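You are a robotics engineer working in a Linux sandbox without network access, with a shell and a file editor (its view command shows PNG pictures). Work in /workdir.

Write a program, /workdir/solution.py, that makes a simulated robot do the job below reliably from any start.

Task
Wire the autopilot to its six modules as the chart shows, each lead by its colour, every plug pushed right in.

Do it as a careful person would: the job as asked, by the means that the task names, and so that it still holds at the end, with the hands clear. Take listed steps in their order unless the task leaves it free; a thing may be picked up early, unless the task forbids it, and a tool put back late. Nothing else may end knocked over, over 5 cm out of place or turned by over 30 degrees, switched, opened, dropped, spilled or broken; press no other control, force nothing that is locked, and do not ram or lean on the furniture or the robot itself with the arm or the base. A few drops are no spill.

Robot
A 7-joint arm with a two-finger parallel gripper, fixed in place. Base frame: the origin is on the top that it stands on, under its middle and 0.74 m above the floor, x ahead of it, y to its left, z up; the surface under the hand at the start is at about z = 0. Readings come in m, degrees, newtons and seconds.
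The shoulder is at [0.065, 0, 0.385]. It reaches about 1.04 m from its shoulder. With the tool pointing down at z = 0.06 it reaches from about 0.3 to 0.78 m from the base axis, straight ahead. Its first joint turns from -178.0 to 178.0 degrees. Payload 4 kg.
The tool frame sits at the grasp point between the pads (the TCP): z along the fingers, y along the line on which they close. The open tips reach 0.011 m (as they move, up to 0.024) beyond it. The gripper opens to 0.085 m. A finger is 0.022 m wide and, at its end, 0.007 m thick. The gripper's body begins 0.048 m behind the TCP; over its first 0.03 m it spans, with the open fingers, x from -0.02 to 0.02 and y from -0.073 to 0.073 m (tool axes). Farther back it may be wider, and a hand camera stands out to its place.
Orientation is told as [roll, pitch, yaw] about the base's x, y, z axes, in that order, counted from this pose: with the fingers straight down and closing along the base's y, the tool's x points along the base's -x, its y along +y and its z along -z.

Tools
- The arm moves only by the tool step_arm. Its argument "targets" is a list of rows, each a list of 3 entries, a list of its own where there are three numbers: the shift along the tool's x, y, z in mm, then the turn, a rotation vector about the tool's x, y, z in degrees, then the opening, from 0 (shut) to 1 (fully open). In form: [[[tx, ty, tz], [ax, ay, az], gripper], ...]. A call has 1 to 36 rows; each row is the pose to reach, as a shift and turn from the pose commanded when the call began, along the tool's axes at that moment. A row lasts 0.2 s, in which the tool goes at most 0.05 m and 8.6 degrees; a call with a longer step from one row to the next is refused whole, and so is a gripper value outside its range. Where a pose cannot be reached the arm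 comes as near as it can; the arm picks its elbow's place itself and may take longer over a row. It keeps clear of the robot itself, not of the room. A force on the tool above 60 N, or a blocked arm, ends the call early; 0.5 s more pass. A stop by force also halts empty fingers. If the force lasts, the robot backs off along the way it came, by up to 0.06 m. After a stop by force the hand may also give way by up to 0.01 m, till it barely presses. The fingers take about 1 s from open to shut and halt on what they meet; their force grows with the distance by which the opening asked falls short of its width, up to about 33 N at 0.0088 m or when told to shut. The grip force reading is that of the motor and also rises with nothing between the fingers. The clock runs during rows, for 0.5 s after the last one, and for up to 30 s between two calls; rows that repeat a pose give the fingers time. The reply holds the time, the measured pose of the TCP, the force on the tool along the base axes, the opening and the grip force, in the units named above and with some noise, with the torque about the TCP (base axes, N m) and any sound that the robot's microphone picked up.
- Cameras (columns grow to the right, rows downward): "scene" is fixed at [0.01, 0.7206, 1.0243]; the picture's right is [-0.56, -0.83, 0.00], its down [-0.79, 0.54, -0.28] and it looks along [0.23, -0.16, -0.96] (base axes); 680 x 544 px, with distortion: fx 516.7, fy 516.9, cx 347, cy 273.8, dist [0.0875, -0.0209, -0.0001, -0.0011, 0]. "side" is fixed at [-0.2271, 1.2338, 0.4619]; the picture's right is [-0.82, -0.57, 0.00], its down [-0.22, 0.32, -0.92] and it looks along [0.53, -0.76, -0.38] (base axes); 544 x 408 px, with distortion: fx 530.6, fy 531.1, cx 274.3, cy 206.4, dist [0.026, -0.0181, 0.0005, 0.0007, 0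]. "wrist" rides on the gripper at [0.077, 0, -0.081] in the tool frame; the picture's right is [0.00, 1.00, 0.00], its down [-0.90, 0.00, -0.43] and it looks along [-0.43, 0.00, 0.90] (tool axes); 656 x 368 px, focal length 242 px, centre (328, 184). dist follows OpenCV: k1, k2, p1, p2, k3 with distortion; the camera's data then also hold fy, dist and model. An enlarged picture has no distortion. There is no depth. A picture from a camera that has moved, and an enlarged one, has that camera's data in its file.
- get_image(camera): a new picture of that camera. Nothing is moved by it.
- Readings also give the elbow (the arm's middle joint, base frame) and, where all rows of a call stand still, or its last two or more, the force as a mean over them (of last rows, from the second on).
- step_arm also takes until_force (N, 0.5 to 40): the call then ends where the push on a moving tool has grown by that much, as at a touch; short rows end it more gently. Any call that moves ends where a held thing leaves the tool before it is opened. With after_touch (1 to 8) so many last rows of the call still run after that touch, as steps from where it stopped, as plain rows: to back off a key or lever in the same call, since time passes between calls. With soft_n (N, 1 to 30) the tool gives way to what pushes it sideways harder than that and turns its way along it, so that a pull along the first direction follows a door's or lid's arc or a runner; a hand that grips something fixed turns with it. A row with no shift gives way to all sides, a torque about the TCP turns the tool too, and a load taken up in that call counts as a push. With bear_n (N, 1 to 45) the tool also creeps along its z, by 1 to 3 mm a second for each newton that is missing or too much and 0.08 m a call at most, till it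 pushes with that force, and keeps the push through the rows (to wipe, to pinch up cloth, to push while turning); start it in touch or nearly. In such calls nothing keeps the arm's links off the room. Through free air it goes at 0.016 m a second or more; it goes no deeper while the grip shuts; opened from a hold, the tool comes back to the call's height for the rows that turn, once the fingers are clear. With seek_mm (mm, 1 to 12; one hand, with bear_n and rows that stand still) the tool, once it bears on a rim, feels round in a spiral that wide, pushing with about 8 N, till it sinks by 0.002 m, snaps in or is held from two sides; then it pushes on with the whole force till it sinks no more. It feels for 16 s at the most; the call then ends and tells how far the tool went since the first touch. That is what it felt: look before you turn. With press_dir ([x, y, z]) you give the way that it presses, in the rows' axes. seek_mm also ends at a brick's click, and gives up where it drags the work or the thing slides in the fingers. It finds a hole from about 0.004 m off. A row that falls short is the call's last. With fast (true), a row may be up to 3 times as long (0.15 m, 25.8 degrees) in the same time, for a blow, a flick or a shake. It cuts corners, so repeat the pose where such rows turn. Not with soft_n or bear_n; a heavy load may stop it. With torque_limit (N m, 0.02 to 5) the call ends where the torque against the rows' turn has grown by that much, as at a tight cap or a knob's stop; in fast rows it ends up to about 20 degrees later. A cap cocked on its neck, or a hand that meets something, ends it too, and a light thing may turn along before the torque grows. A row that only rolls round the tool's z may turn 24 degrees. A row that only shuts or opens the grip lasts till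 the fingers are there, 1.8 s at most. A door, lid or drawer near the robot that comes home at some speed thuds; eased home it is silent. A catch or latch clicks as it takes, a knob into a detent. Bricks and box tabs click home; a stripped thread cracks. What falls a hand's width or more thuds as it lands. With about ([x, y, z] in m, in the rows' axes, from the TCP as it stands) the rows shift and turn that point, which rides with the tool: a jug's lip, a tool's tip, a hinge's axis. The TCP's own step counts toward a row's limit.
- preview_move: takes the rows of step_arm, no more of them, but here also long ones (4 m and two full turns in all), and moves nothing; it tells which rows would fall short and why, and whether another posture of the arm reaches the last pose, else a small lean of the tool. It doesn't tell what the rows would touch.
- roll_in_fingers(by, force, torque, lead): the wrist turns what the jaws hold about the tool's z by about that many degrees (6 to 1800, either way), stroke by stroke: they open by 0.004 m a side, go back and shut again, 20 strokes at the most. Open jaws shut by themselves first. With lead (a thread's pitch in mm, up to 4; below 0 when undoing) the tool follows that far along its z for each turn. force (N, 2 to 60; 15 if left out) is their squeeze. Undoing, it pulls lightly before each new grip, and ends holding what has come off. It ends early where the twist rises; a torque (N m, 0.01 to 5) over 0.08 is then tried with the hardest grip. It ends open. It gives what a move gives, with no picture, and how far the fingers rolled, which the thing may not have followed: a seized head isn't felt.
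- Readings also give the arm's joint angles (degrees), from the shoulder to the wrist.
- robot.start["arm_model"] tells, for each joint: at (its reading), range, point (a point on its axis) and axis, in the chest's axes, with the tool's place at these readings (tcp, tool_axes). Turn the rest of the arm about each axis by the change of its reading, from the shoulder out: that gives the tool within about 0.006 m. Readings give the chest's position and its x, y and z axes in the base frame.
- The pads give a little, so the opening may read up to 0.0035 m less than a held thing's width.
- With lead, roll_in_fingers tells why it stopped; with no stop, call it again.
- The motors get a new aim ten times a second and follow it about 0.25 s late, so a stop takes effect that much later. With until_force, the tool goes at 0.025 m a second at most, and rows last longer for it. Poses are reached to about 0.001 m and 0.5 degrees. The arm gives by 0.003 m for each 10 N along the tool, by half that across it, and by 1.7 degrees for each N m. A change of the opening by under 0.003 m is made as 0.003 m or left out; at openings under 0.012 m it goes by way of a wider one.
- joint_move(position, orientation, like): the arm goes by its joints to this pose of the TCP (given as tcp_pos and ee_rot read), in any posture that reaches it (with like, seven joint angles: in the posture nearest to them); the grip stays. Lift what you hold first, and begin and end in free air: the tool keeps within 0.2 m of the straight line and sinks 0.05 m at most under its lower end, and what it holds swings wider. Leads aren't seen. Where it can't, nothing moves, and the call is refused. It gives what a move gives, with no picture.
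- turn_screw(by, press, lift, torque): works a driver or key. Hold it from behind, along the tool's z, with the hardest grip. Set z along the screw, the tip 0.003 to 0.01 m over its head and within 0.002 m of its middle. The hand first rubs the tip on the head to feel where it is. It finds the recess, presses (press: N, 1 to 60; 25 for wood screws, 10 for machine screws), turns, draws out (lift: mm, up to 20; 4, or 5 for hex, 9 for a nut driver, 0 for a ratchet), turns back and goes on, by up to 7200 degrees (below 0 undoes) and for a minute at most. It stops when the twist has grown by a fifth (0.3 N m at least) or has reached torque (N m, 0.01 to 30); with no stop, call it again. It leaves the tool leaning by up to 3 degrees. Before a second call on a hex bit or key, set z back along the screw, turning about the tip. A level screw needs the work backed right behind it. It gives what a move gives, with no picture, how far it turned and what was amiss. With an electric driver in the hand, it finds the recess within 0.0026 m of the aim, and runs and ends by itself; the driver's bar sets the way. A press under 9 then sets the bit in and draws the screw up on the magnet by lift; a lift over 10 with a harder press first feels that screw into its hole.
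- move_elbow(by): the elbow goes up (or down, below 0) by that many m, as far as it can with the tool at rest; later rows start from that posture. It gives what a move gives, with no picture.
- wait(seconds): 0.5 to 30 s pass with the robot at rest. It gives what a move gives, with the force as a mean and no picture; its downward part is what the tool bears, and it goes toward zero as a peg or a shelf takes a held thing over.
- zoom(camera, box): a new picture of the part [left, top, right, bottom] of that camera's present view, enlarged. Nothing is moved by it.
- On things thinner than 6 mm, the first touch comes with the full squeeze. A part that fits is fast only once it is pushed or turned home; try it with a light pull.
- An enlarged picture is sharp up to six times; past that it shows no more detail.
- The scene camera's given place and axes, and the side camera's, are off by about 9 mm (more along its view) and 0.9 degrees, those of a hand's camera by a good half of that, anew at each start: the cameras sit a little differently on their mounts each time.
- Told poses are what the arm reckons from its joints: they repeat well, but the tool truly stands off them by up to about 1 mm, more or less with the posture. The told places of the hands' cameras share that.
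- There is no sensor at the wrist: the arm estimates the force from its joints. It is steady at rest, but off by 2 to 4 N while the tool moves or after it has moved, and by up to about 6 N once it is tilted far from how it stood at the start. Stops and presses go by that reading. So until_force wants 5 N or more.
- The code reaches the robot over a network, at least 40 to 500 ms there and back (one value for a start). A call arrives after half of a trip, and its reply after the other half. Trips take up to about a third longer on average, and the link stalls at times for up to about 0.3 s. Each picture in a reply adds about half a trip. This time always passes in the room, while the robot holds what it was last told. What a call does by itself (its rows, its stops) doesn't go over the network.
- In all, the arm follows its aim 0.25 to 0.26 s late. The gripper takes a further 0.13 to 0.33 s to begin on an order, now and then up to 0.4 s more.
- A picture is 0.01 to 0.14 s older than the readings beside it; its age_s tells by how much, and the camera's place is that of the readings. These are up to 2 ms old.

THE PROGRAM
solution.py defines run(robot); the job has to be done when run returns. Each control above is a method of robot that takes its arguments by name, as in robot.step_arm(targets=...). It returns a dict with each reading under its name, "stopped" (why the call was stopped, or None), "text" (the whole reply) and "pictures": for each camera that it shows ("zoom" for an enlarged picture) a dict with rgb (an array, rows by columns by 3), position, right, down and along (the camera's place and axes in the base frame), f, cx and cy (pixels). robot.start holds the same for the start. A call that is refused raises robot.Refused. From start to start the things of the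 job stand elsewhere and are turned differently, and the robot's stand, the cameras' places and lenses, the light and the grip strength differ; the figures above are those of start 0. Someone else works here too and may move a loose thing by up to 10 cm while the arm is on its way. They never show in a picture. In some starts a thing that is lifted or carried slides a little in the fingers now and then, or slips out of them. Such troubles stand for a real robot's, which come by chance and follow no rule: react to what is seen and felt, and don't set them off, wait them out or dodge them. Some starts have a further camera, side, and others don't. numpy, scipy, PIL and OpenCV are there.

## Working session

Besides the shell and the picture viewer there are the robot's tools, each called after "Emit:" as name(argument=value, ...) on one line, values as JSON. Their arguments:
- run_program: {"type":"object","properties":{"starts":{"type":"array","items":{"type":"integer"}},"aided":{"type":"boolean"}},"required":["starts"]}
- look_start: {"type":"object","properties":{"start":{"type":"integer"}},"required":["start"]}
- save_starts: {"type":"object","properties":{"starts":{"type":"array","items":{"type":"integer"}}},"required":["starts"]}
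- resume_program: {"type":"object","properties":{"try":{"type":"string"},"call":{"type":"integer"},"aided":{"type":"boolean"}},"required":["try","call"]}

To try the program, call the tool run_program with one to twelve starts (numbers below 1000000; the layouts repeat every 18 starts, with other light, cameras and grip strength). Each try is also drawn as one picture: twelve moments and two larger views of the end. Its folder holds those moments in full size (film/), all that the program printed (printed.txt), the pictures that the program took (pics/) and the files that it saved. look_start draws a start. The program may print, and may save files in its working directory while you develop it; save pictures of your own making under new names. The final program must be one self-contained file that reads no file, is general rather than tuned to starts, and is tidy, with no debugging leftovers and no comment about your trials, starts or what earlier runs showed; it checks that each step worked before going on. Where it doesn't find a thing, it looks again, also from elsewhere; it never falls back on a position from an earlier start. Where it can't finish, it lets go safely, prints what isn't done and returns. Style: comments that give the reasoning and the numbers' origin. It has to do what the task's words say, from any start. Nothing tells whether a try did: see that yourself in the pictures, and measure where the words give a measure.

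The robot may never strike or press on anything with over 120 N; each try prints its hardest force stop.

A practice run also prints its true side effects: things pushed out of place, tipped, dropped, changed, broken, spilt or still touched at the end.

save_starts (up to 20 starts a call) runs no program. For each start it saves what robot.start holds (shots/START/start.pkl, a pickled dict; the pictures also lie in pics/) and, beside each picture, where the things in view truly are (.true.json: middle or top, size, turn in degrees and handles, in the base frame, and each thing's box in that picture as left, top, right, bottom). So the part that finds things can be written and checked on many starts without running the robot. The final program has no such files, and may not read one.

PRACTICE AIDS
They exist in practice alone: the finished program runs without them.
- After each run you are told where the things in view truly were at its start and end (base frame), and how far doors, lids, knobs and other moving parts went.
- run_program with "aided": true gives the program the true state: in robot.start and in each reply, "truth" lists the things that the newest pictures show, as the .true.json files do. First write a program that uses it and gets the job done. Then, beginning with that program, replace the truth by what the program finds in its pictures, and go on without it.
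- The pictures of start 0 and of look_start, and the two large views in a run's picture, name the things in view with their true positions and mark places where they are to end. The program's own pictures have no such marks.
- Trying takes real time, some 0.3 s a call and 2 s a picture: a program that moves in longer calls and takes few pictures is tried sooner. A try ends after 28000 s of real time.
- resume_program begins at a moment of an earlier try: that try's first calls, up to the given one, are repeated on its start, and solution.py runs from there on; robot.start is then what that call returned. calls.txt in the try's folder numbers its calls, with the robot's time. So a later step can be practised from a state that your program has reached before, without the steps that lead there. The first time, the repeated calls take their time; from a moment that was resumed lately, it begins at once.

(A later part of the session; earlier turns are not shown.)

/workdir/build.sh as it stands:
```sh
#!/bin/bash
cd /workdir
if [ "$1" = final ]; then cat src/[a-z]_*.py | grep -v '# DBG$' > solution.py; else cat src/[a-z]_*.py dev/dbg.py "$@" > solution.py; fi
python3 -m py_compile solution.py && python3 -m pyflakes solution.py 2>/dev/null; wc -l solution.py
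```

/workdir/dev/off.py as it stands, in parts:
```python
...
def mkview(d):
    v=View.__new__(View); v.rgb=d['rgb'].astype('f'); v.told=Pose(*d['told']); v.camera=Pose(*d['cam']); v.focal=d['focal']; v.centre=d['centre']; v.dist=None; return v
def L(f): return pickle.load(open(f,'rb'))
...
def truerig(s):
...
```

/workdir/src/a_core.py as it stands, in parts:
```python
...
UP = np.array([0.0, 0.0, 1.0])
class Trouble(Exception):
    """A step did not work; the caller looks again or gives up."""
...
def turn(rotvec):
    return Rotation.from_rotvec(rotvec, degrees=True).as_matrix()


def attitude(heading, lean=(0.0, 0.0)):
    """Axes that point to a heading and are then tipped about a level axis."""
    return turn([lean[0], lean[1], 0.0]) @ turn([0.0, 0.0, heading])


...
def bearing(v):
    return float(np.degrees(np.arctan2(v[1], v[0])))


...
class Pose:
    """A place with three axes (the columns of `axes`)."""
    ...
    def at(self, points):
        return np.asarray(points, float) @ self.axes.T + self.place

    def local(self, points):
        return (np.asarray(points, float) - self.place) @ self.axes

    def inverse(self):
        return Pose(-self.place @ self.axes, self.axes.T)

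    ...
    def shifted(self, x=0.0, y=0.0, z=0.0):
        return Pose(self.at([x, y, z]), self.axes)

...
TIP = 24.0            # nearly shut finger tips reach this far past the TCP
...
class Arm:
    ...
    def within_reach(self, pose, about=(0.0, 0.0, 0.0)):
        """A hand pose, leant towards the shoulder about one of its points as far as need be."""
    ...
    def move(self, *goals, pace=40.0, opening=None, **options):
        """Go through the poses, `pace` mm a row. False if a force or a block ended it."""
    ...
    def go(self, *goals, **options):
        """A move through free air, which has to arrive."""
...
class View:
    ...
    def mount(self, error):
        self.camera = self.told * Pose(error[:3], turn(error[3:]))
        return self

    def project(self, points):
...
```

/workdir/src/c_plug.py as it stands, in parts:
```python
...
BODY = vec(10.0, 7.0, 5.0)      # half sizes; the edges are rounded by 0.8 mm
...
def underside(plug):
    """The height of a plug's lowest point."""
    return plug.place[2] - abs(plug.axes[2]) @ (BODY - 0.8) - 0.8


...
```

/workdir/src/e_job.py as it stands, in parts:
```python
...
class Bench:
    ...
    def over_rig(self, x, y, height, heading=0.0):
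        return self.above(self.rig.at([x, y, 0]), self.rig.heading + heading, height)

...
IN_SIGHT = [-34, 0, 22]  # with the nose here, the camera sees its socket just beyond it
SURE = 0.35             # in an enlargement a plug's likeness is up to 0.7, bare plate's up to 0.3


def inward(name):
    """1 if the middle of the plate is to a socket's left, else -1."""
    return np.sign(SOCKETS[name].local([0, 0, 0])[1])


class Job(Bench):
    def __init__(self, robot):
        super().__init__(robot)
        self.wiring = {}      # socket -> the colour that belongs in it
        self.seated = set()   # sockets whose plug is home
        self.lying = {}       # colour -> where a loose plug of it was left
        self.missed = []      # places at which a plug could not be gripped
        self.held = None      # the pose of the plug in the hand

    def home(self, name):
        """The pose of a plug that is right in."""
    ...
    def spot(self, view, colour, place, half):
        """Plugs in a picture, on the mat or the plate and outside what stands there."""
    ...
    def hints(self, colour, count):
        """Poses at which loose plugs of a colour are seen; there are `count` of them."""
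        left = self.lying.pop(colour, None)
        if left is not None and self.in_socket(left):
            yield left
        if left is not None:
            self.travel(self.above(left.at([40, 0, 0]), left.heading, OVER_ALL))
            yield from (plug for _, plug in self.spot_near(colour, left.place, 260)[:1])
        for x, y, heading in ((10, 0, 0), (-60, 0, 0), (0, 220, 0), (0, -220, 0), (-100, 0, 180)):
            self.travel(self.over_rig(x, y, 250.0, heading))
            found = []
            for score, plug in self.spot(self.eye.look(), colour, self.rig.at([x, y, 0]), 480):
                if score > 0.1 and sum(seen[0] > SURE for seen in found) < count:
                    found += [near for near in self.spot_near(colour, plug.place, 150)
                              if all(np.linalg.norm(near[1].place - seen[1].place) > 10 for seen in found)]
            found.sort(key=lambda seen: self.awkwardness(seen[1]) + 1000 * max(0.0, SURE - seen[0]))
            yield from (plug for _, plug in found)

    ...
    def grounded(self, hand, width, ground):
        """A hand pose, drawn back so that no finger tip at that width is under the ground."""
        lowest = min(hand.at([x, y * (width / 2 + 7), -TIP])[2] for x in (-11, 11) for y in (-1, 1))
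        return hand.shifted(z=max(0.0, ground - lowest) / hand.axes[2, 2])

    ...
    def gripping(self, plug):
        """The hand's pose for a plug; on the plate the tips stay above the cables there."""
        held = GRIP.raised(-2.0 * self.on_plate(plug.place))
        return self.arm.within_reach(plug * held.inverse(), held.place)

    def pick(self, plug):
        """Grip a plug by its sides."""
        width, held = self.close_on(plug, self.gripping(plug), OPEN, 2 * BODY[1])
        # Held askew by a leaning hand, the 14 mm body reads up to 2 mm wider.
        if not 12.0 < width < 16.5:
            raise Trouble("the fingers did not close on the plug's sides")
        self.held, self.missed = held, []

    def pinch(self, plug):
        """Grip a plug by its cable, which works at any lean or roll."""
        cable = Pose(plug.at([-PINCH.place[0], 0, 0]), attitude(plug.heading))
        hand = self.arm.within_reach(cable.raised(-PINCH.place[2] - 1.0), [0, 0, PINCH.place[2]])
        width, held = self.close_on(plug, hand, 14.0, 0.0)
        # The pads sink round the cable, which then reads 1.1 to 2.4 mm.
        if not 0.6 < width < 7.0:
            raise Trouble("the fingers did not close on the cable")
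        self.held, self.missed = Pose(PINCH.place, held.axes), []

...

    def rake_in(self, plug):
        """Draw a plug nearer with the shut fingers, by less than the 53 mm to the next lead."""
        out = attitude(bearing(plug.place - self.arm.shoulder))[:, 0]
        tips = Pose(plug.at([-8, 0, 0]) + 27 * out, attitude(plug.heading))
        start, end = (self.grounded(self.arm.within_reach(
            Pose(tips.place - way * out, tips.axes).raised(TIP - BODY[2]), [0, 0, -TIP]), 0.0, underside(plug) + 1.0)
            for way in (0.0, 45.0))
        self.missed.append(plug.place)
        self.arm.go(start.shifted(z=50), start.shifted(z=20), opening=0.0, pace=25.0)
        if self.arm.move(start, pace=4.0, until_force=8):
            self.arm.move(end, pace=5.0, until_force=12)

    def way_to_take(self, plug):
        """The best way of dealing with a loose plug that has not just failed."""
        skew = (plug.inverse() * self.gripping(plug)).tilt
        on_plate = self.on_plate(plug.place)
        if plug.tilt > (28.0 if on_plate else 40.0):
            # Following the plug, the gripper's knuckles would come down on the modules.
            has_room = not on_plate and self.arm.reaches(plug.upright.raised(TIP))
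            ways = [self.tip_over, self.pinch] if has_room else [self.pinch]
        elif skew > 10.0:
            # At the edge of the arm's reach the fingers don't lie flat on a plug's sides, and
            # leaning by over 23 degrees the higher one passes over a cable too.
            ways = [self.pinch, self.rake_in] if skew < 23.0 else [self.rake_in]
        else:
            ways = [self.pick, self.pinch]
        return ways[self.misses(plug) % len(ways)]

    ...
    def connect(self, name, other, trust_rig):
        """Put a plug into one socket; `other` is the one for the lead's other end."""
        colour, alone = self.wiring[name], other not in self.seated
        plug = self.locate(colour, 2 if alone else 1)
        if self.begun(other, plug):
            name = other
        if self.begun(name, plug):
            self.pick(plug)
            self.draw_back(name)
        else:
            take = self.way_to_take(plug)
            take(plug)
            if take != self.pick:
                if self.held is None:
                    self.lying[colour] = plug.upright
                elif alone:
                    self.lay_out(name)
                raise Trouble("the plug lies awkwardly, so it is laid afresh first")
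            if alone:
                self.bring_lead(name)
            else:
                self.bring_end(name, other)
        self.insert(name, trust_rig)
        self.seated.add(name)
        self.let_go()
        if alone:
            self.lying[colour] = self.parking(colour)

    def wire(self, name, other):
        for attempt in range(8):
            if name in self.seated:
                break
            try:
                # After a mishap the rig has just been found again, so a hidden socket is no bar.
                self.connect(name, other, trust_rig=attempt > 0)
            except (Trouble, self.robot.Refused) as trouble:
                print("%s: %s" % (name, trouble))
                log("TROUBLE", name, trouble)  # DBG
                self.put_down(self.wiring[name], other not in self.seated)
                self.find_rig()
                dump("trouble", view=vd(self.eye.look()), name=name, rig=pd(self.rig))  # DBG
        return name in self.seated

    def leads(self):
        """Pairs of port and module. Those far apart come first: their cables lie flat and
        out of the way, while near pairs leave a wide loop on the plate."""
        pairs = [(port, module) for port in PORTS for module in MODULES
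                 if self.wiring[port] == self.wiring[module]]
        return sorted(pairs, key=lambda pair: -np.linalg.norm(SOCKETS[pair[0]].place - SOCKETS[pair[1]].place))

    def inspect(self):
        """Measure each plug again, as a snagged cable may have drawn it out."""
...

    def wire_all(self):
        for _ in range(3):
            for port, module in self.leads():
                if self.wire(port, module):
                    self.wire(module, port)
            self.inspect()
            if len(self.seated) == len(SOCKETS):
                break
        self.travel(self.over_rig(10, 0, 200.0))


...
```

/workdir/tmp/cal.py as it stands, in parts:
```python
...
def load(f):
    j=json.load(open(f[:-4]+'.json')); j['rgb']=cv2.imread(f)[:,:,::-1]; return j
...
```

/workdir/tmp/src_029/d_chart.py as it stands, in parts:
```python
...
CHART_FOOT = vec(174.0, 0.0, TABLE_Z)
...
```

```bash
cd /workdir && cat > tmp/ov.py <<'E'
exec(open('/workdir/dev/off.py').read())
class R: pass
for s in range(18):
    st=pickle.load(open(f'shots/{s}/start.pkl','rb'))
    r=R(); r.start=st
    job=Job(r); rig=truerig(s)
    if rig is None:
        for s2 in (s+18,s+36,s+54):
            rig=truerig(s2)
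            if rig is not None: break
    job.rig=rig; job.level=30.6; job.chart=rig.shifted(*CHART_FOOT)
    out=[]
    for c,y in (('b',215),('p',267),('r',320),('y',-215),('w',-267),('g',-320)):
        ps=[rig*Pose([x,y,-16.8],attitude(0 if x>0 else 180)) for x in (-116,116)]
        p=min(ps,key=job.awkwardness)
        out.append('%s%s %3.0f/%2.0f'%(c,'-+'[p is ps[1]],np.linalg.norm((p.place-job.arm.shoulder)[:2]),(p.inverse()*job.gripping(p)).tilt))
    mar=[]
    for x,h in ((10,250),(-20,250),(-40,250),(-30,280)):
        hand=job.over_rig(x,0,h); v=job.eye.whole; v.told=hand*job.eye.in_hand; v.mount(np.zeros(6))
        uv=v.project(rig.at([[xx,yy,-12] for xx in (-126,126) for yy in (-327,-215,215,327)]))
        mar.append('%3.0f(%2.0f)'%(min(uv.min(),(np.array([655,367])-uv).min()),hand.tilt))
    print('%2d'%s,'r %3.0f b %4.0f h %4.0f'%(np.linalg.norm((rig.place-job.arm.shoulder)[:2]),bearing(rig.place-job.arm.shoulder),rig.heading),*out,'|',*mar)
E
python3 tmp/ov.py
```

```text
 0 r 554 b   67 h    2 b- 726/ 0 p- 777/ 9 r- 829/19 y+ 454/ 0 w+ 423/ 0 g+ 396/ 0 |  13( 0)  42( 0)  60( 0)  53( 0)
 1 r 469 b   13 h  -45 b+ 713/ 0 p- 679/ 0 r- 731/ 1 y+ 407/ 0 w+ 386/ 0 g+ 371/ 0 |  14( 0)  43( 0)  61( 0)  53( 0)
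 2 r 494 b   62 h    1 b- 660/ 0 p- 711/ 0 r- 764/ 7 y+ 415/ 0 w+ 390/ 0 g+ 370/ 0 |  13( 0)  42( 0)  60( 0)  53( 0)
 3 r 500 b   63 h    1 b- 667/ 0 p- 718/ 0 r- 771/ 8 y+ 418/ 0 w+ 393/ 0 g+ 372/ 0 |  12( 0)  42( 0)  60( 0)  53( 0)
 4 r 471 b   59 h    0 b+ 715/ 0 p- 684/ 0 r- 736/ 2 y+ 404/ 0 w+ 382/ 0 g+ 366/ 0 |  13( 0)  42( 0)  61( 0)  53( 0)
 5 r 514 b   62 h    0 b- 682/ 0 p- 733/ 2 r- 785/11 y+ 429/ 0 w+ 402/ 0 g+ 380/ 0 |  13( 0)  42( 0)  61( 0)  53( 0)
 6 r 472 b   15 h  -47 b- 642/ 0 p- 693/ 0 r- 745/ 4 y+ 392/ 0 w+ 368/ 0 g+ 350/ 0 |  13( 0)  43( 0)  61( 0)  53( 0)
 7 r 507 b   64 h   -0 b- 679/ 0 p- 730/ 1 r- 783/10 y+ 416/ 0 w+ 388/ 0 g+ 365/ 0 |  13( 0)  42( 0)  61( 0)  53( 0)
 8 r 504 b  -21 h   45 b+ 405/ 0 p+ 375/ 0 r+ 351/ 0 y- 681/ 0 w- 733/ 2 g- 785/11 |  14( 0)  44( 0)  62( 0)  54( 0)
 9 r 448 b   60 h    1 b+ 692/ 0 p- 660/ 0 r- 713/ 0 y+ 386/ 0 w+ 367/ 0 g+ 353/ 0 |  14( 0)  43( 0)  61( 0)  54( 0)
10 r 510 b   64 h    1 b- 678/ 0 p- 729/ 1 r- 781/10 y+ 424/ 0 w+ 397/ 0 g+ 375/ 0 |  13( 0)  42( 0)  61( 0)  53( 0)
11 r 423 b   58 h    2 b+ 666/ 0 p+ 711/ 0 r- 682/ 0 y+ 377/ 0 w+ 362/ 0 g+ 353/ 0 |  14( 0)  43( 0)  61( 0)  54( 0)
12 r 505 b   62 h    1 b- 672/ 0 p- 723/ 0 r- 775/ 9 y+ 422/ 0 w+ 396/ 0 g+ 375/ 0 |  13( 0)  43( 0)  61( 0)  53( 0)
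13 r 462 b   62 h    0 b+ 706/ 0 p- 682/ 0 r- 735/ 2 y+ 385/ 0 w+ 362/ 0 g+ 344/ 0 |  13( 0)  43( 0)  61( 0)  53( 0)
14 r 474 b   13 h  -45 b- 631/ 0 p- 682/ 0 r- 734/ 2 y+ 412/ 0 w+ 391/ 0 g+ 376/ 0 |  12( 0)  42( 0)  60( 0)  53( 0)
15 r 481 b   22 h  -43 b- 657/ 0 p- 709/ 0 r- 761/ 7 y+ 388/ 0 w+ 361/ 0 g+ 339/ 0 |  13( 0)  42( 0)  61( 0)  53( 0)
16 r 556 b   65 h    0 b- 728/ 1 p- 780/10 r- 832/19 y+ 455/ 0 w+ 424/ 0 g+ 397/ 0 |  13( 0)  42( 0)  60( 0)  53( 0)
17 r 552 b   65 h    0 b- 724/ 0 p- 776/ 9 r- 828/18 y+ 452/ 0 w+ 421/ 0 g+ 394/ 0 |  13( 0)  42( 0)  61( 0)  53( 0)
```

```bash
cd /workdir && cat > tmp/ov2.py <<'E'
exec(open('/workdir/dev/off.py').read())
for run in ('041_start123','041_start126','041_start116'):
  for f in sorted(glob.glob(f'runs/{run}/d*spot.pkl')):
    d=L(f)
    if d['half']<400: continue
    v=mkview(d['view']); rig=Pose(*d['rig'])
    uv=v.project(rig.at([[xx,yy,-12] for xx in (-116,116) for yy in (-320,320)]))
    print(run,f[-13:],d['colour'],'cam',rig.local(v.camera.place),v.focal,v.centre,uv.round().tolist())
E
python3 tmp/ov2.py; grep -n "spot red" runs/041_start123/log.txt | head -5
```

```text
041_start123 d003_spot.pkl blue cam [-57.3   -2.02 318.8 ] [241.5 241.5] [328. 184.] [[45.0, 10.0], [612.0, 10.0], [122.0, 193.0], [536.0, 192.0]]
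041_start123 d013_spot.pkl green cam [-56.92  -2.56 318.84] [241.5 241.5] [328. 184.] [[47.0, 12.0], [611.0, 11.0], [122.0, 194.0], [536.0, 193.0]]
041_start123 d023_spot.pkl yellow cam [-57.68  -3.08 318.88] [241.5 241.5] [328. 184.] [[44.0, 11.0], [610.0, 11.0], [121.0, 194.0], [535.0, 192.0]]
041_start123 d033_spot.pkl white cam [-56.92  -1.82 319.17] [241.5 241.5] [328. 184.] [[47.0, 12.0], [612.0, 10.0], [122.0, 193.0], [536.0, 192.0]]
041_start123 d044_spot.pkl red cam [-57.46  -2.94 318.89] [241.5 241.5] [328. 184.] [[43.0, 9.0], [610.0, 11.0], [120.0, 193.0], [534.0, 192.0]]
041_start123 d051_spot.pkl red cam [-57.07  -2.56 318.75] [241.5 241.5] [328. 184.] [[43.0, 11.0], [609.0, 11.0], [120.0, 194.0], [534.0, 192.0]]
041_start123 d088_spot.pkl purple cam [-57.86  -1.92 318.72] [241.5 241.5] [328. 184.] [[44.0, 8.0], [611.0, 11.0], [120.0, 192.0], [534.0, 192.0]]
041_start126 d003_spot.pkl blue cam [-70.72  -3.26 325.06] [241.5 241.5] [328. 184.] [[59.0, 28.0], [601.0, 27.0], [129.0, 200.0], [531.0, 199.0]]
041_start126 d013_spot.pkl green cam [-70.59  -3.23 324.56] [241.5 241.5] [328. 184.] [[60.0, 27.0], [604.0, 26.0], [130.0, 199.0], [532.0, 199.0]]
041_start126 d023_spot.pkl yellow cam [-70.1   -3.33 324.76] [241.5 241.5] [328. 184.] [[59.0, 29.0], [601.0, 26.0], [129.0, 201.0], [532.0, 199.0]]
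041_start126 d033_spot.pkl white cam [-70.62  -4.3  324.44] [241.5 241.5] [328. 184.] [[58.0, 26.0], [601.0, 27.0], [128.0, 200.0], [530.0, 199.0]]
041_start126 d043_spot.pkl red cam [-71.28  -2.63 325.16] [241.5 241.5] [328. 184.] [[60.0, 29.0], [601.0, 27.0], [129.0, 200.0], [531.0, 199.0]]
041_start126 d056_spot.pkl purple cam [-70.49  -3.11 325.86] [241.5 241.5] [328. 184.] [[60.0, 28.0], [599.0, 28.0], [129.0, 200.0], [530.0, 199.0]]
041_start116 d003_spot.pkl blue cam [-66.14  -1.26 337.82] [241.5 241.5] [328. 184.] [[62.0, 20.0], [592.0, 18.0], [132.0, 190.0], [524.0, 188.0]]
041_start116 d013_spot.pkl green cam [-66.61  -0.22 337.03] [241.5 241.5] [328. 184.] [[64.0, 19.0], [596.0, 17.0], [133.0, 189.0], [526.0, 189.0]]
041_start116 d031_spot.pkl green cam [-66.77  -0.82 338.02] [241.5 241.5] [328. 184.] [[64.0, 20.0], [594.0, 18.0], [133.0, 190.0], [525.0, 189.0]]
041_start116 d033_spot.pkl green cam [-136.29   -1.14  337.42] [241.5 241.5] [328. 184.] [[90.0, 82.0], [570.0, 81.0], [148.0, 224.0], [511.0, 224.0]]
041_start116 d041_spot.pkl yellow cam [-65.3   -0.25 338.02] [241.5 241.5] [328. 184.] [[65.0, 18.0], [595.0, 18.0], [133.0, 189.0], [526.0, 189.0]]
041_start116 d051_spot.pkl white cam [-66.75  -0.08 337.73] [241.5 241.5] [328. 184.] [[65.0, 19.0], [595.0, 18.0], [133.0, 189.0], [525.0, 189.0]]
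041_start116 d061_spot.pkl red cam [-65.56  -1.64 337.32] [241.5 241.5] [328. 184.] [[63.0, 19.0], [593.0, 19.0], [132.0, 190.0], [525.0, 189.0]]
041_start116 d071_spot.pkl purple cam [-65.47  -0.33 337.72] [241.5 241.5] [328. 184.] [[65.0, 20.0], [595.0, 17.0], [133.0, 189.0], [526.0, 189.0]]
76: 360.7 spot red 480 [[0.32, [114. 318. -17.  -9.  -4.  -3.]], [0.26, [-117.  317.  -16.   -1.  115.  132.]]]
77: 360.7 spot red 75.00 [[0.68, [116. 320. -17.  -2.   1.   1.]]]
78: 360.7 spot red 75.00 [[0.38, [-117.  318.  -16.    0. -126. -125.]]]
84: 415.9 spot red 130.00 [[0.37, [-110.   -8.  -15.   58.   84.   85.]]]
87: 466.9 spot red 480 [[0.42, [ -68.  -16.   -6.   13. -120. -132.]], [0.28, [-112.  166.  -15.   50.   90.  107.]]]
```

```bash
cd /workdir && cp -r src tmp/src_041 && python3 - <<'E'
p='src/e_job.py'; s=open(p).read()
def rep(a,b):
    global s
    assert s.count(a)==1,(s.count(a),a)
    s=s.replace(a,b)
rep("((10, 0, 0), (-60, 0, 0), (0, 220, 0), (0, -220, 0), (-100, 0, 180))","((-20, 0, 0), (-90, 0, 0), (0, 220, 0), (0, -220, 0), (-100, 0, 180))")
rep('''SURE = 0.35 ''','''SKEW = 12.0             # leaning more against a plug, the higher finger catches too little of its side
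SURE = 0.35 ''')
rep('''        self.held = None      # the pose of the plug in the hand
''','''        self.held = None      # the pose of the plug in the hand
        self.patient = True   # whether leads beyond reach are left for later
''')
rep('''    def pick(self, plug):
''','''    def skew(self, plug):
        """By how much the hand has to lean against a plug to reach it."""
        return (plug.inverse() * self.gripping(plug)).tilt

    def pick(self, plug):
''')
rep('''            raise Trouble("the fingers did not close on the plug's sides")
        self.held, self.missed = held, []
''','''            raise Trouble("the fingers did not close on the plug's sides")
        roll, pitch, _ = held.rotvec
        self.held, self.missed = Pose(held.place, turn([roll * (width > 14.5), pitch, 0])), []
''')
rep('''        # Held askew by a leaning hand, the 14 mm body reads up to 2 mm wider.
''','''        # The 14 mm body reads up to 2 mm wider if the pads have not turned it square to them.
''')
rep('''        """Grip a plug by its cable, which works at any lean or roll."""''','''        """Grip a plug by its cable. That works at any roll, but kinks the cable: a last resort."""''')
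a=s.index("    def rake_in(self, plug):"); b=s.index("    def way_to_take(self, plug):")
s=s[:a]+'''    def rake_in(self, plug):
        """Draw a plug nearer with the shut fingers, till the hand need lean only a little."""
        out = attitude(bearing(plug.place - self.arm.shoulder))[:, 0]
        # Over 60 mm at a stroke, the cable would pull the plug off the fingers' face.
        for way in range(20, 61, 5):
            if self.skew(Pose(plug.place - way * out, plug.axes)) < SKEW - 4.0:
                break
        # The tips touch the plug 15 mm from its middle, and are set down 12 mm farther out.
        start, end = (Pose(plug.at([-8, 0, 0]) + off * out + (TIP - BODY[2]) * UP, attitude(plug.heading))
                      for off in (27.0, 15.0 - way))
        start, end = (self.grounded(self.arm.within_reach(hand, [0, 0, -TIP]), 0.0, underside(plug) + 1.0)
                      for hand in (start, end))
        self.missed.append(plug.place)
        self.arm.go(start.shifted(z=50), start.shifted(z=20), opening=0.0, pace=25.0)
        if self.arm.move(start, pace=4.0, until_force=8):
            self.arm.move(end, pace=5.0, until_force=12)
        return Pose(plug.place - way * out, plug.axes)

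'''+s[b:]
rep('''        skew = (plug.inverse() * self.gripping(plug)).tilt
        on_plate = self.on_plate(plug.place)
''','''        on_plate = self.on_plate(plug.place)
''')
rep('''        elif skew > 10.0:
            # At the edge of the arm's reach the fingers don't lie flat on a plug's sides, and
            # leaning by over 23 degrees the higher one passes over a cable too.
            ways = [self.pinch, self.rake_in] if skew < 23.0 else [self.rake_in]
''','''        elif self.skew(plug) > SKEW:
            # Leaning by over 23 degrees, the higher finger passes over a cable too.
            ways = [self.rake_in, self.pinch] if self.skew(plug) < 23.0 else [self.rake_in]
''')
rep('''            take = self.way_to_take(plug)
            take(plug)
''','''            take = self.way_to_take(plug)
            if take == self.rake_in and alone and self.patient:
                raise Later
            take(plug)
''')
rep('''        return Pose(plug.place - way * out, plug.axes)

''','''
''')
rep('''            except (Trouble, self.robot.Refused) as trouble:
                print("%s: %s" % (name, trouble))
''','''            except Later:
                break
            except (Trouble, self.robot.Refused) as trouble:
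                print("%s: %s" % (name, trouble))
''')
rep('''    def wire_all(self):
        for _ in range(3):
            for port, module in self.leads():
                if self.wire(port, module):
                    self.wire(module, port)
            self.inspect()
''','''    def wire_leads(self):
        for port, module in self.leads():
            if self.wire(port, module):
                self.wire(module, port)

    def wire_all(self):
        self.wire_leads()
        # The leads that lay before those out of reach are now out of the rake's way.
        self.patient = False
        for _ in range(3):
            self.wire_leads()
            self.inspect()
''')
rep('''def inward(name):
''','''class Later(Exception):
    """This lead is better left till the others are done."""


def inward(name):
''')
open(p,'w').write(s)
E
./build.sh
```

```text
1448 solution.py
```

Emit:
run_program(starts=[144,142,143,134])

```text
start 144: the program ran to its end; ended at 1269 s after 581 calls; force stops 0; side effects: none; picture: runs/042_start144/film.png
truly, at the start (base frame, m): red signal lead middle [0.271, 0.829, 0.011]; red plug middle [0.391, 0.833, 0.014], turned 92.0 degrees; red plug middle [0.152, 0.825, 0.014], turned 92.0 degrees; yellow signal lead middle [0.291, 0.294, 0.011]; yellow plug middle [0.41, 0.299, 0.014], turned 92.0 degrees; yellow plug middle [0.171, 0.29, 0.014], turned 92.0 degrees; blue signal lead middle [0.275, 0.723, 0.011]; blue plug middle [0.395, 0.728, 0.014], turned 92.0 degrees; blue plug middle [0.156, 0.72, 0.014], turned 92.0 degrees; green signal lead middle [0.294, 0.189, 0.011]; green plug middle [0.414, 0.194, 0.014], turned 92.0 degrees; green plug middle [0.175, 0.185, 0.014], turned 92.0 degrees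; white signal lead middle [0.292, 0.242, 0.011]; white plug middle [0.412, 0.247, 0.014], turned 92.0 degrees; white plug middle [0.173, 0.238, 0.014], turned 92.0 degrees; purple signal lead middle [0.273, 0.776, 0.011]
truly, at the end (base frame, m): red signal lead middle [0.284, 0.559, 0.031]; red plug middle [0.27, 0.621, 0.031], turned 179.0 degrees; red plug middle [0.362, 0.586, 0.031], turned -88.0 degrees; yellow signal lead middle [0.304, 0.496, 0.025]; yellow plug middle [0.363, 0.556, 0.031], turned 95.0 degrees; yellow plug middle [0.333, 0.401, 0.031], turned -177.0 degrees; blue signal lead middle [0.263, 0.492, 0.023]; blue plug middle [0.223, 0.397, 0.031], turned 2.0 degrees; blue plug middle [0.364, 0.528, 0.031], turned -88.0 degrees; green signal lead middle [0.264, 0.525, 0.024]; green plug middle [0.365, 0.499, 0.031], turned 94.0 degrees; green plug middle [0.215, 0.62, 0.031], turned 1.0 degrees; white signal lead middle [0.305, 0.533, 0.025]; white plug middle [0.366, 0.47, 0.031], turned 89.0 degrees; white plug middle [0.32, 0.613, 0.022], turned 0.0 degrees; purple signal lead middle [0.284, 0.462, 0.028]
TELEM: the plug lies awkwardly, so it is laid afresh first
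Not plugged in: TELEM, GPS, RANGE

start 142: the program ran to its end; ended at 996 s after 428 calls; force stops 0; side effects: none; picture: runs/042_start142/film.png
truly, at the start (base frame, m): red signal lead middle [0.3, 0.82, 0.011]; red plug middle [0.419, 0.82, 0.014], turned 90.0 degrees; red plug middle [0.18, 0.82, 0.014], turned 90.0 degrees; yellow signal lead middle [0.3, 0.285, 0.011]; yellow plug middle [0.419, 0.285, 0.014], turned 90.0 degrees; yellow plug middle [0.18, 0.285, 0.014], turned 90.0 degrees; blue signal lead middle [0.3, 0.715, 0.011]; blue plug middle [0.419, 0.715, 0.014], turned 90.0 degrees; blue plug middle [0.18, 0.715, 0.014], turned 90.0 degrees; green signal lead middle [0.3, 0.18, 0.011]; green plug middle [0.419, 0.18, 0.014], turned 90.0 degrees; green plug middle [0.18, 0.18, 0.014], turned 90.0 degrees; white signal lead middle [0.3, 0.233, 0.011]; white plug middle [0.419, 0.233, 0.014], turned 90.0 degrees; white plug middle [0.18, 0.233, 0.014], turned 90.0 degrees; purple signal lead middle [0.3, 0.767, 0.011]
truly, at the end (base frame, m): red signal lead middle [0.301, 0.551, 0.031]; red plug middle [0.291, 0.612, 0.031], turned 180.0 degrees; red plug middle [0.381, 0.573, 0.03], turned -90.0 degrees; yellow signal lead middle [0.321, 0.485, 0.025]; yellow plug middle [0.382, 0.544, 0.031], turned 91.0 degrees; yellow plug middle [0.346, 0.389, 0.031], turned -180.0 degrees; blue signal lead middle [0.279, 0.482, 0.023]; blue plug middle [0.236, 0.389, 0.031], turned 0.0 degrees; blue plug middle [0.382, 0.515, 0.031], turned -90.0 degrees; green signal lead middle [0.282, 0.516, 0.025]; green plug middle [0.382, 0.486, 0.031], turned 91.0 degrees; green plug middle [0.236, 0.612, 0.031], turned 0.0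 degrees; white signal lead middle [0.332, 0.53, 0.027]; white plug middle [0.382, 0.457, 0.031], turned 88.0 degrees; white plug middle [0.346, 0.612, 0.031], turned 0.0 degrees; purple signal lead middle [0.3, 0.452, 0.028]
TELEM: the plug lies awkwardly, so it is laid afresh first
All twelve plugs are home.

start 143: the program ran to its end; ended at 747 s after 347 calls; force stops 0; side effects: none; picture: runs/042_start143/film.png
truly, at the start (base frame, m): red signal lead middle [0.3, 0.82, 0.011]; red plug middle [0.419, 0.82, 0.014], turned 90.0 degrees; red plug middle [0.18, 0.82, 0.014], turned 90.0 degrees; yellow signal lead middle [0.3, 0.285, 0.011]; yellow plug middle [0.419, 0.285, 0.014], turned 90.0 degrees; yellow plug middle [0.18, 0.285, 0.014], turned 90.0 degrees; blue signal lead middle [0.3, 0.715, 0.011]; blue plug middle [0.419, 0.715, 0.014], turned 90.0 degrees; blue plug middle [0.18, 0.715, 0.014], turned 90.0 degrees; green signal lead middle [0.3, 0.18, 0.011]; green plug middle [0.419, 0.18, 0.014], turned 90.0 degrees; green plug middle [0.18, 0.18, 0.014], turned 90.0 degrees; white signal lead middle [0.3, 0.233, 0.011]; white plug middle [0.419, 0.233, 0.014], turned 90.0 degrees; white plug middle [0.18, 0.233, 0.014], turned 90.0 degrees; purple signal lead middle [0.3, 0.767, 0.011]
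truly, at the end (base frame, m): red signal lead middle [0.301, 0.55, 0.028]; red plug middle [0.29, 0.612, 0.031], turned 179.0 degrees; red plug middle [0.381, 0.573, 0.031], turned -89.0 degrees; yellow signal lead middle [0.32, 0.485, 0.025]; yellow plug middle [0.381, 0.544, 0.031], turned 90.0 degrees; yellow plug middle [0.346, 0.389, 0.031], turned -179.0 degrees; blue signal lead middle [0.278, 0.482, 0.023]; blue plug middle [0.236, 0.389, 0.031], turned 0.0 degrees; blue plug middle [0.381, 0.515, 0.031], turned -90.0 degrees; green signal lead middle [0.281, 0.516, 0.025]; green plug middle [0.381, 0.486, 0.031], turned 90.0 degrees; green plug middle [0.236, 0.612, 0.031], turned 0.0 degrees; white signal lead middle [0.324, 0.511, 0.026]; white plug middle [0.381, 0.457, 0.031], turned 89.0 degrees; white plug middle [0.346, 0.612, 0.031], turned 0.0 degrees; purple signal lead middle [0.3, 0.452, 0.027]
TELEM: the plug lies awkwardly, so it is laid afresh first
All twelve plugs are home.

start 134: the program ran to its end; ended at 602 s after 324 calls; force stops 0; side effects: none; picture: runs/042_start134/film.png
truly, at the start (base frame, m): red signal lead middle [0.305, 0.041, 0.011]; red plug middle [0.389, 0.126, 0.014], turned 135.0 degrees; red plug middle [0.22, -0.043, 0.014], turned 135.0 degrees; yellow signal lead middle [0.683, -0.337, 0.011]; yellow plug middle [0.767, -0.253, 0.014], turned 135.0 degrees; yellow plug middle [0.598, -0.422, 0.014], turned 135.0 degrees; blue signal lead middle [0.379, -0.033, 0.011]; blue plug middle [0.464, 0.052, 0.014], turned 135.0 degrees; blue plug middle [0.294, -0.117, 0.014], turned 135.0 degrees; green signal lead middle [0.757, -0.412, 0.011]; green plug middle [0.842, -0.327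, 0.014], turned 135.0 degrees; green plug middle [0.672, -0.496, 0.014], turned 135.0 degrees; white signal lead middle [0.72, -0.374, 0.011]; white plug middle [0.804, -0.29, 0.014], turned 135.0 degrees; white plug middle [0.635, -0.458, 0.014], turned 135.0 degrees; purple signal lead middle [0.342, 0.004, 0.011]
truly, at the end (base frame, m): red signal lead middle [0.501, -0.148, 0.028]; red plug middle [0.537, -0.076, 0.031], turned 135.0 degrees; red plug middle [0.446, -0.112, 0.031], turned 45.0 degrees; yellow signal lead middle [0.556, -0.181, 0.025]; yellow plug middle [0.642, -0.232, 0.031], turned 46.0 degrees; yellow plug middle [0.558, -0.097, 0.031], turned -44.0 degrees; blue signal lead middle [0.528, -0.214, 0.023]; blue plug middle [0.578, -0.117, 0.031], turned 135.0 degrees; blue plug middle [0.564, -0.309, 0.031], turned -134.0 degrees; green signal lead middle [0.507, -0.188, 0.025]; green plug middle [0.406, -0.151, 0.031], turned -135.0 degrees; green plug middle [0.598, -0.138, 0.031], turned -45.0 degrees; white signal lead middle [0.542, -0.162, 0.025]; white plug middle [0.484, -0.074, 0.031], turned -135.0 degrees; white plug middle [0.619, -0.158, 0.031], turned -46.0 degrees; purple signal lead middle [0.565, -0.217, 0.027]
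All twelve plugs are home.
```

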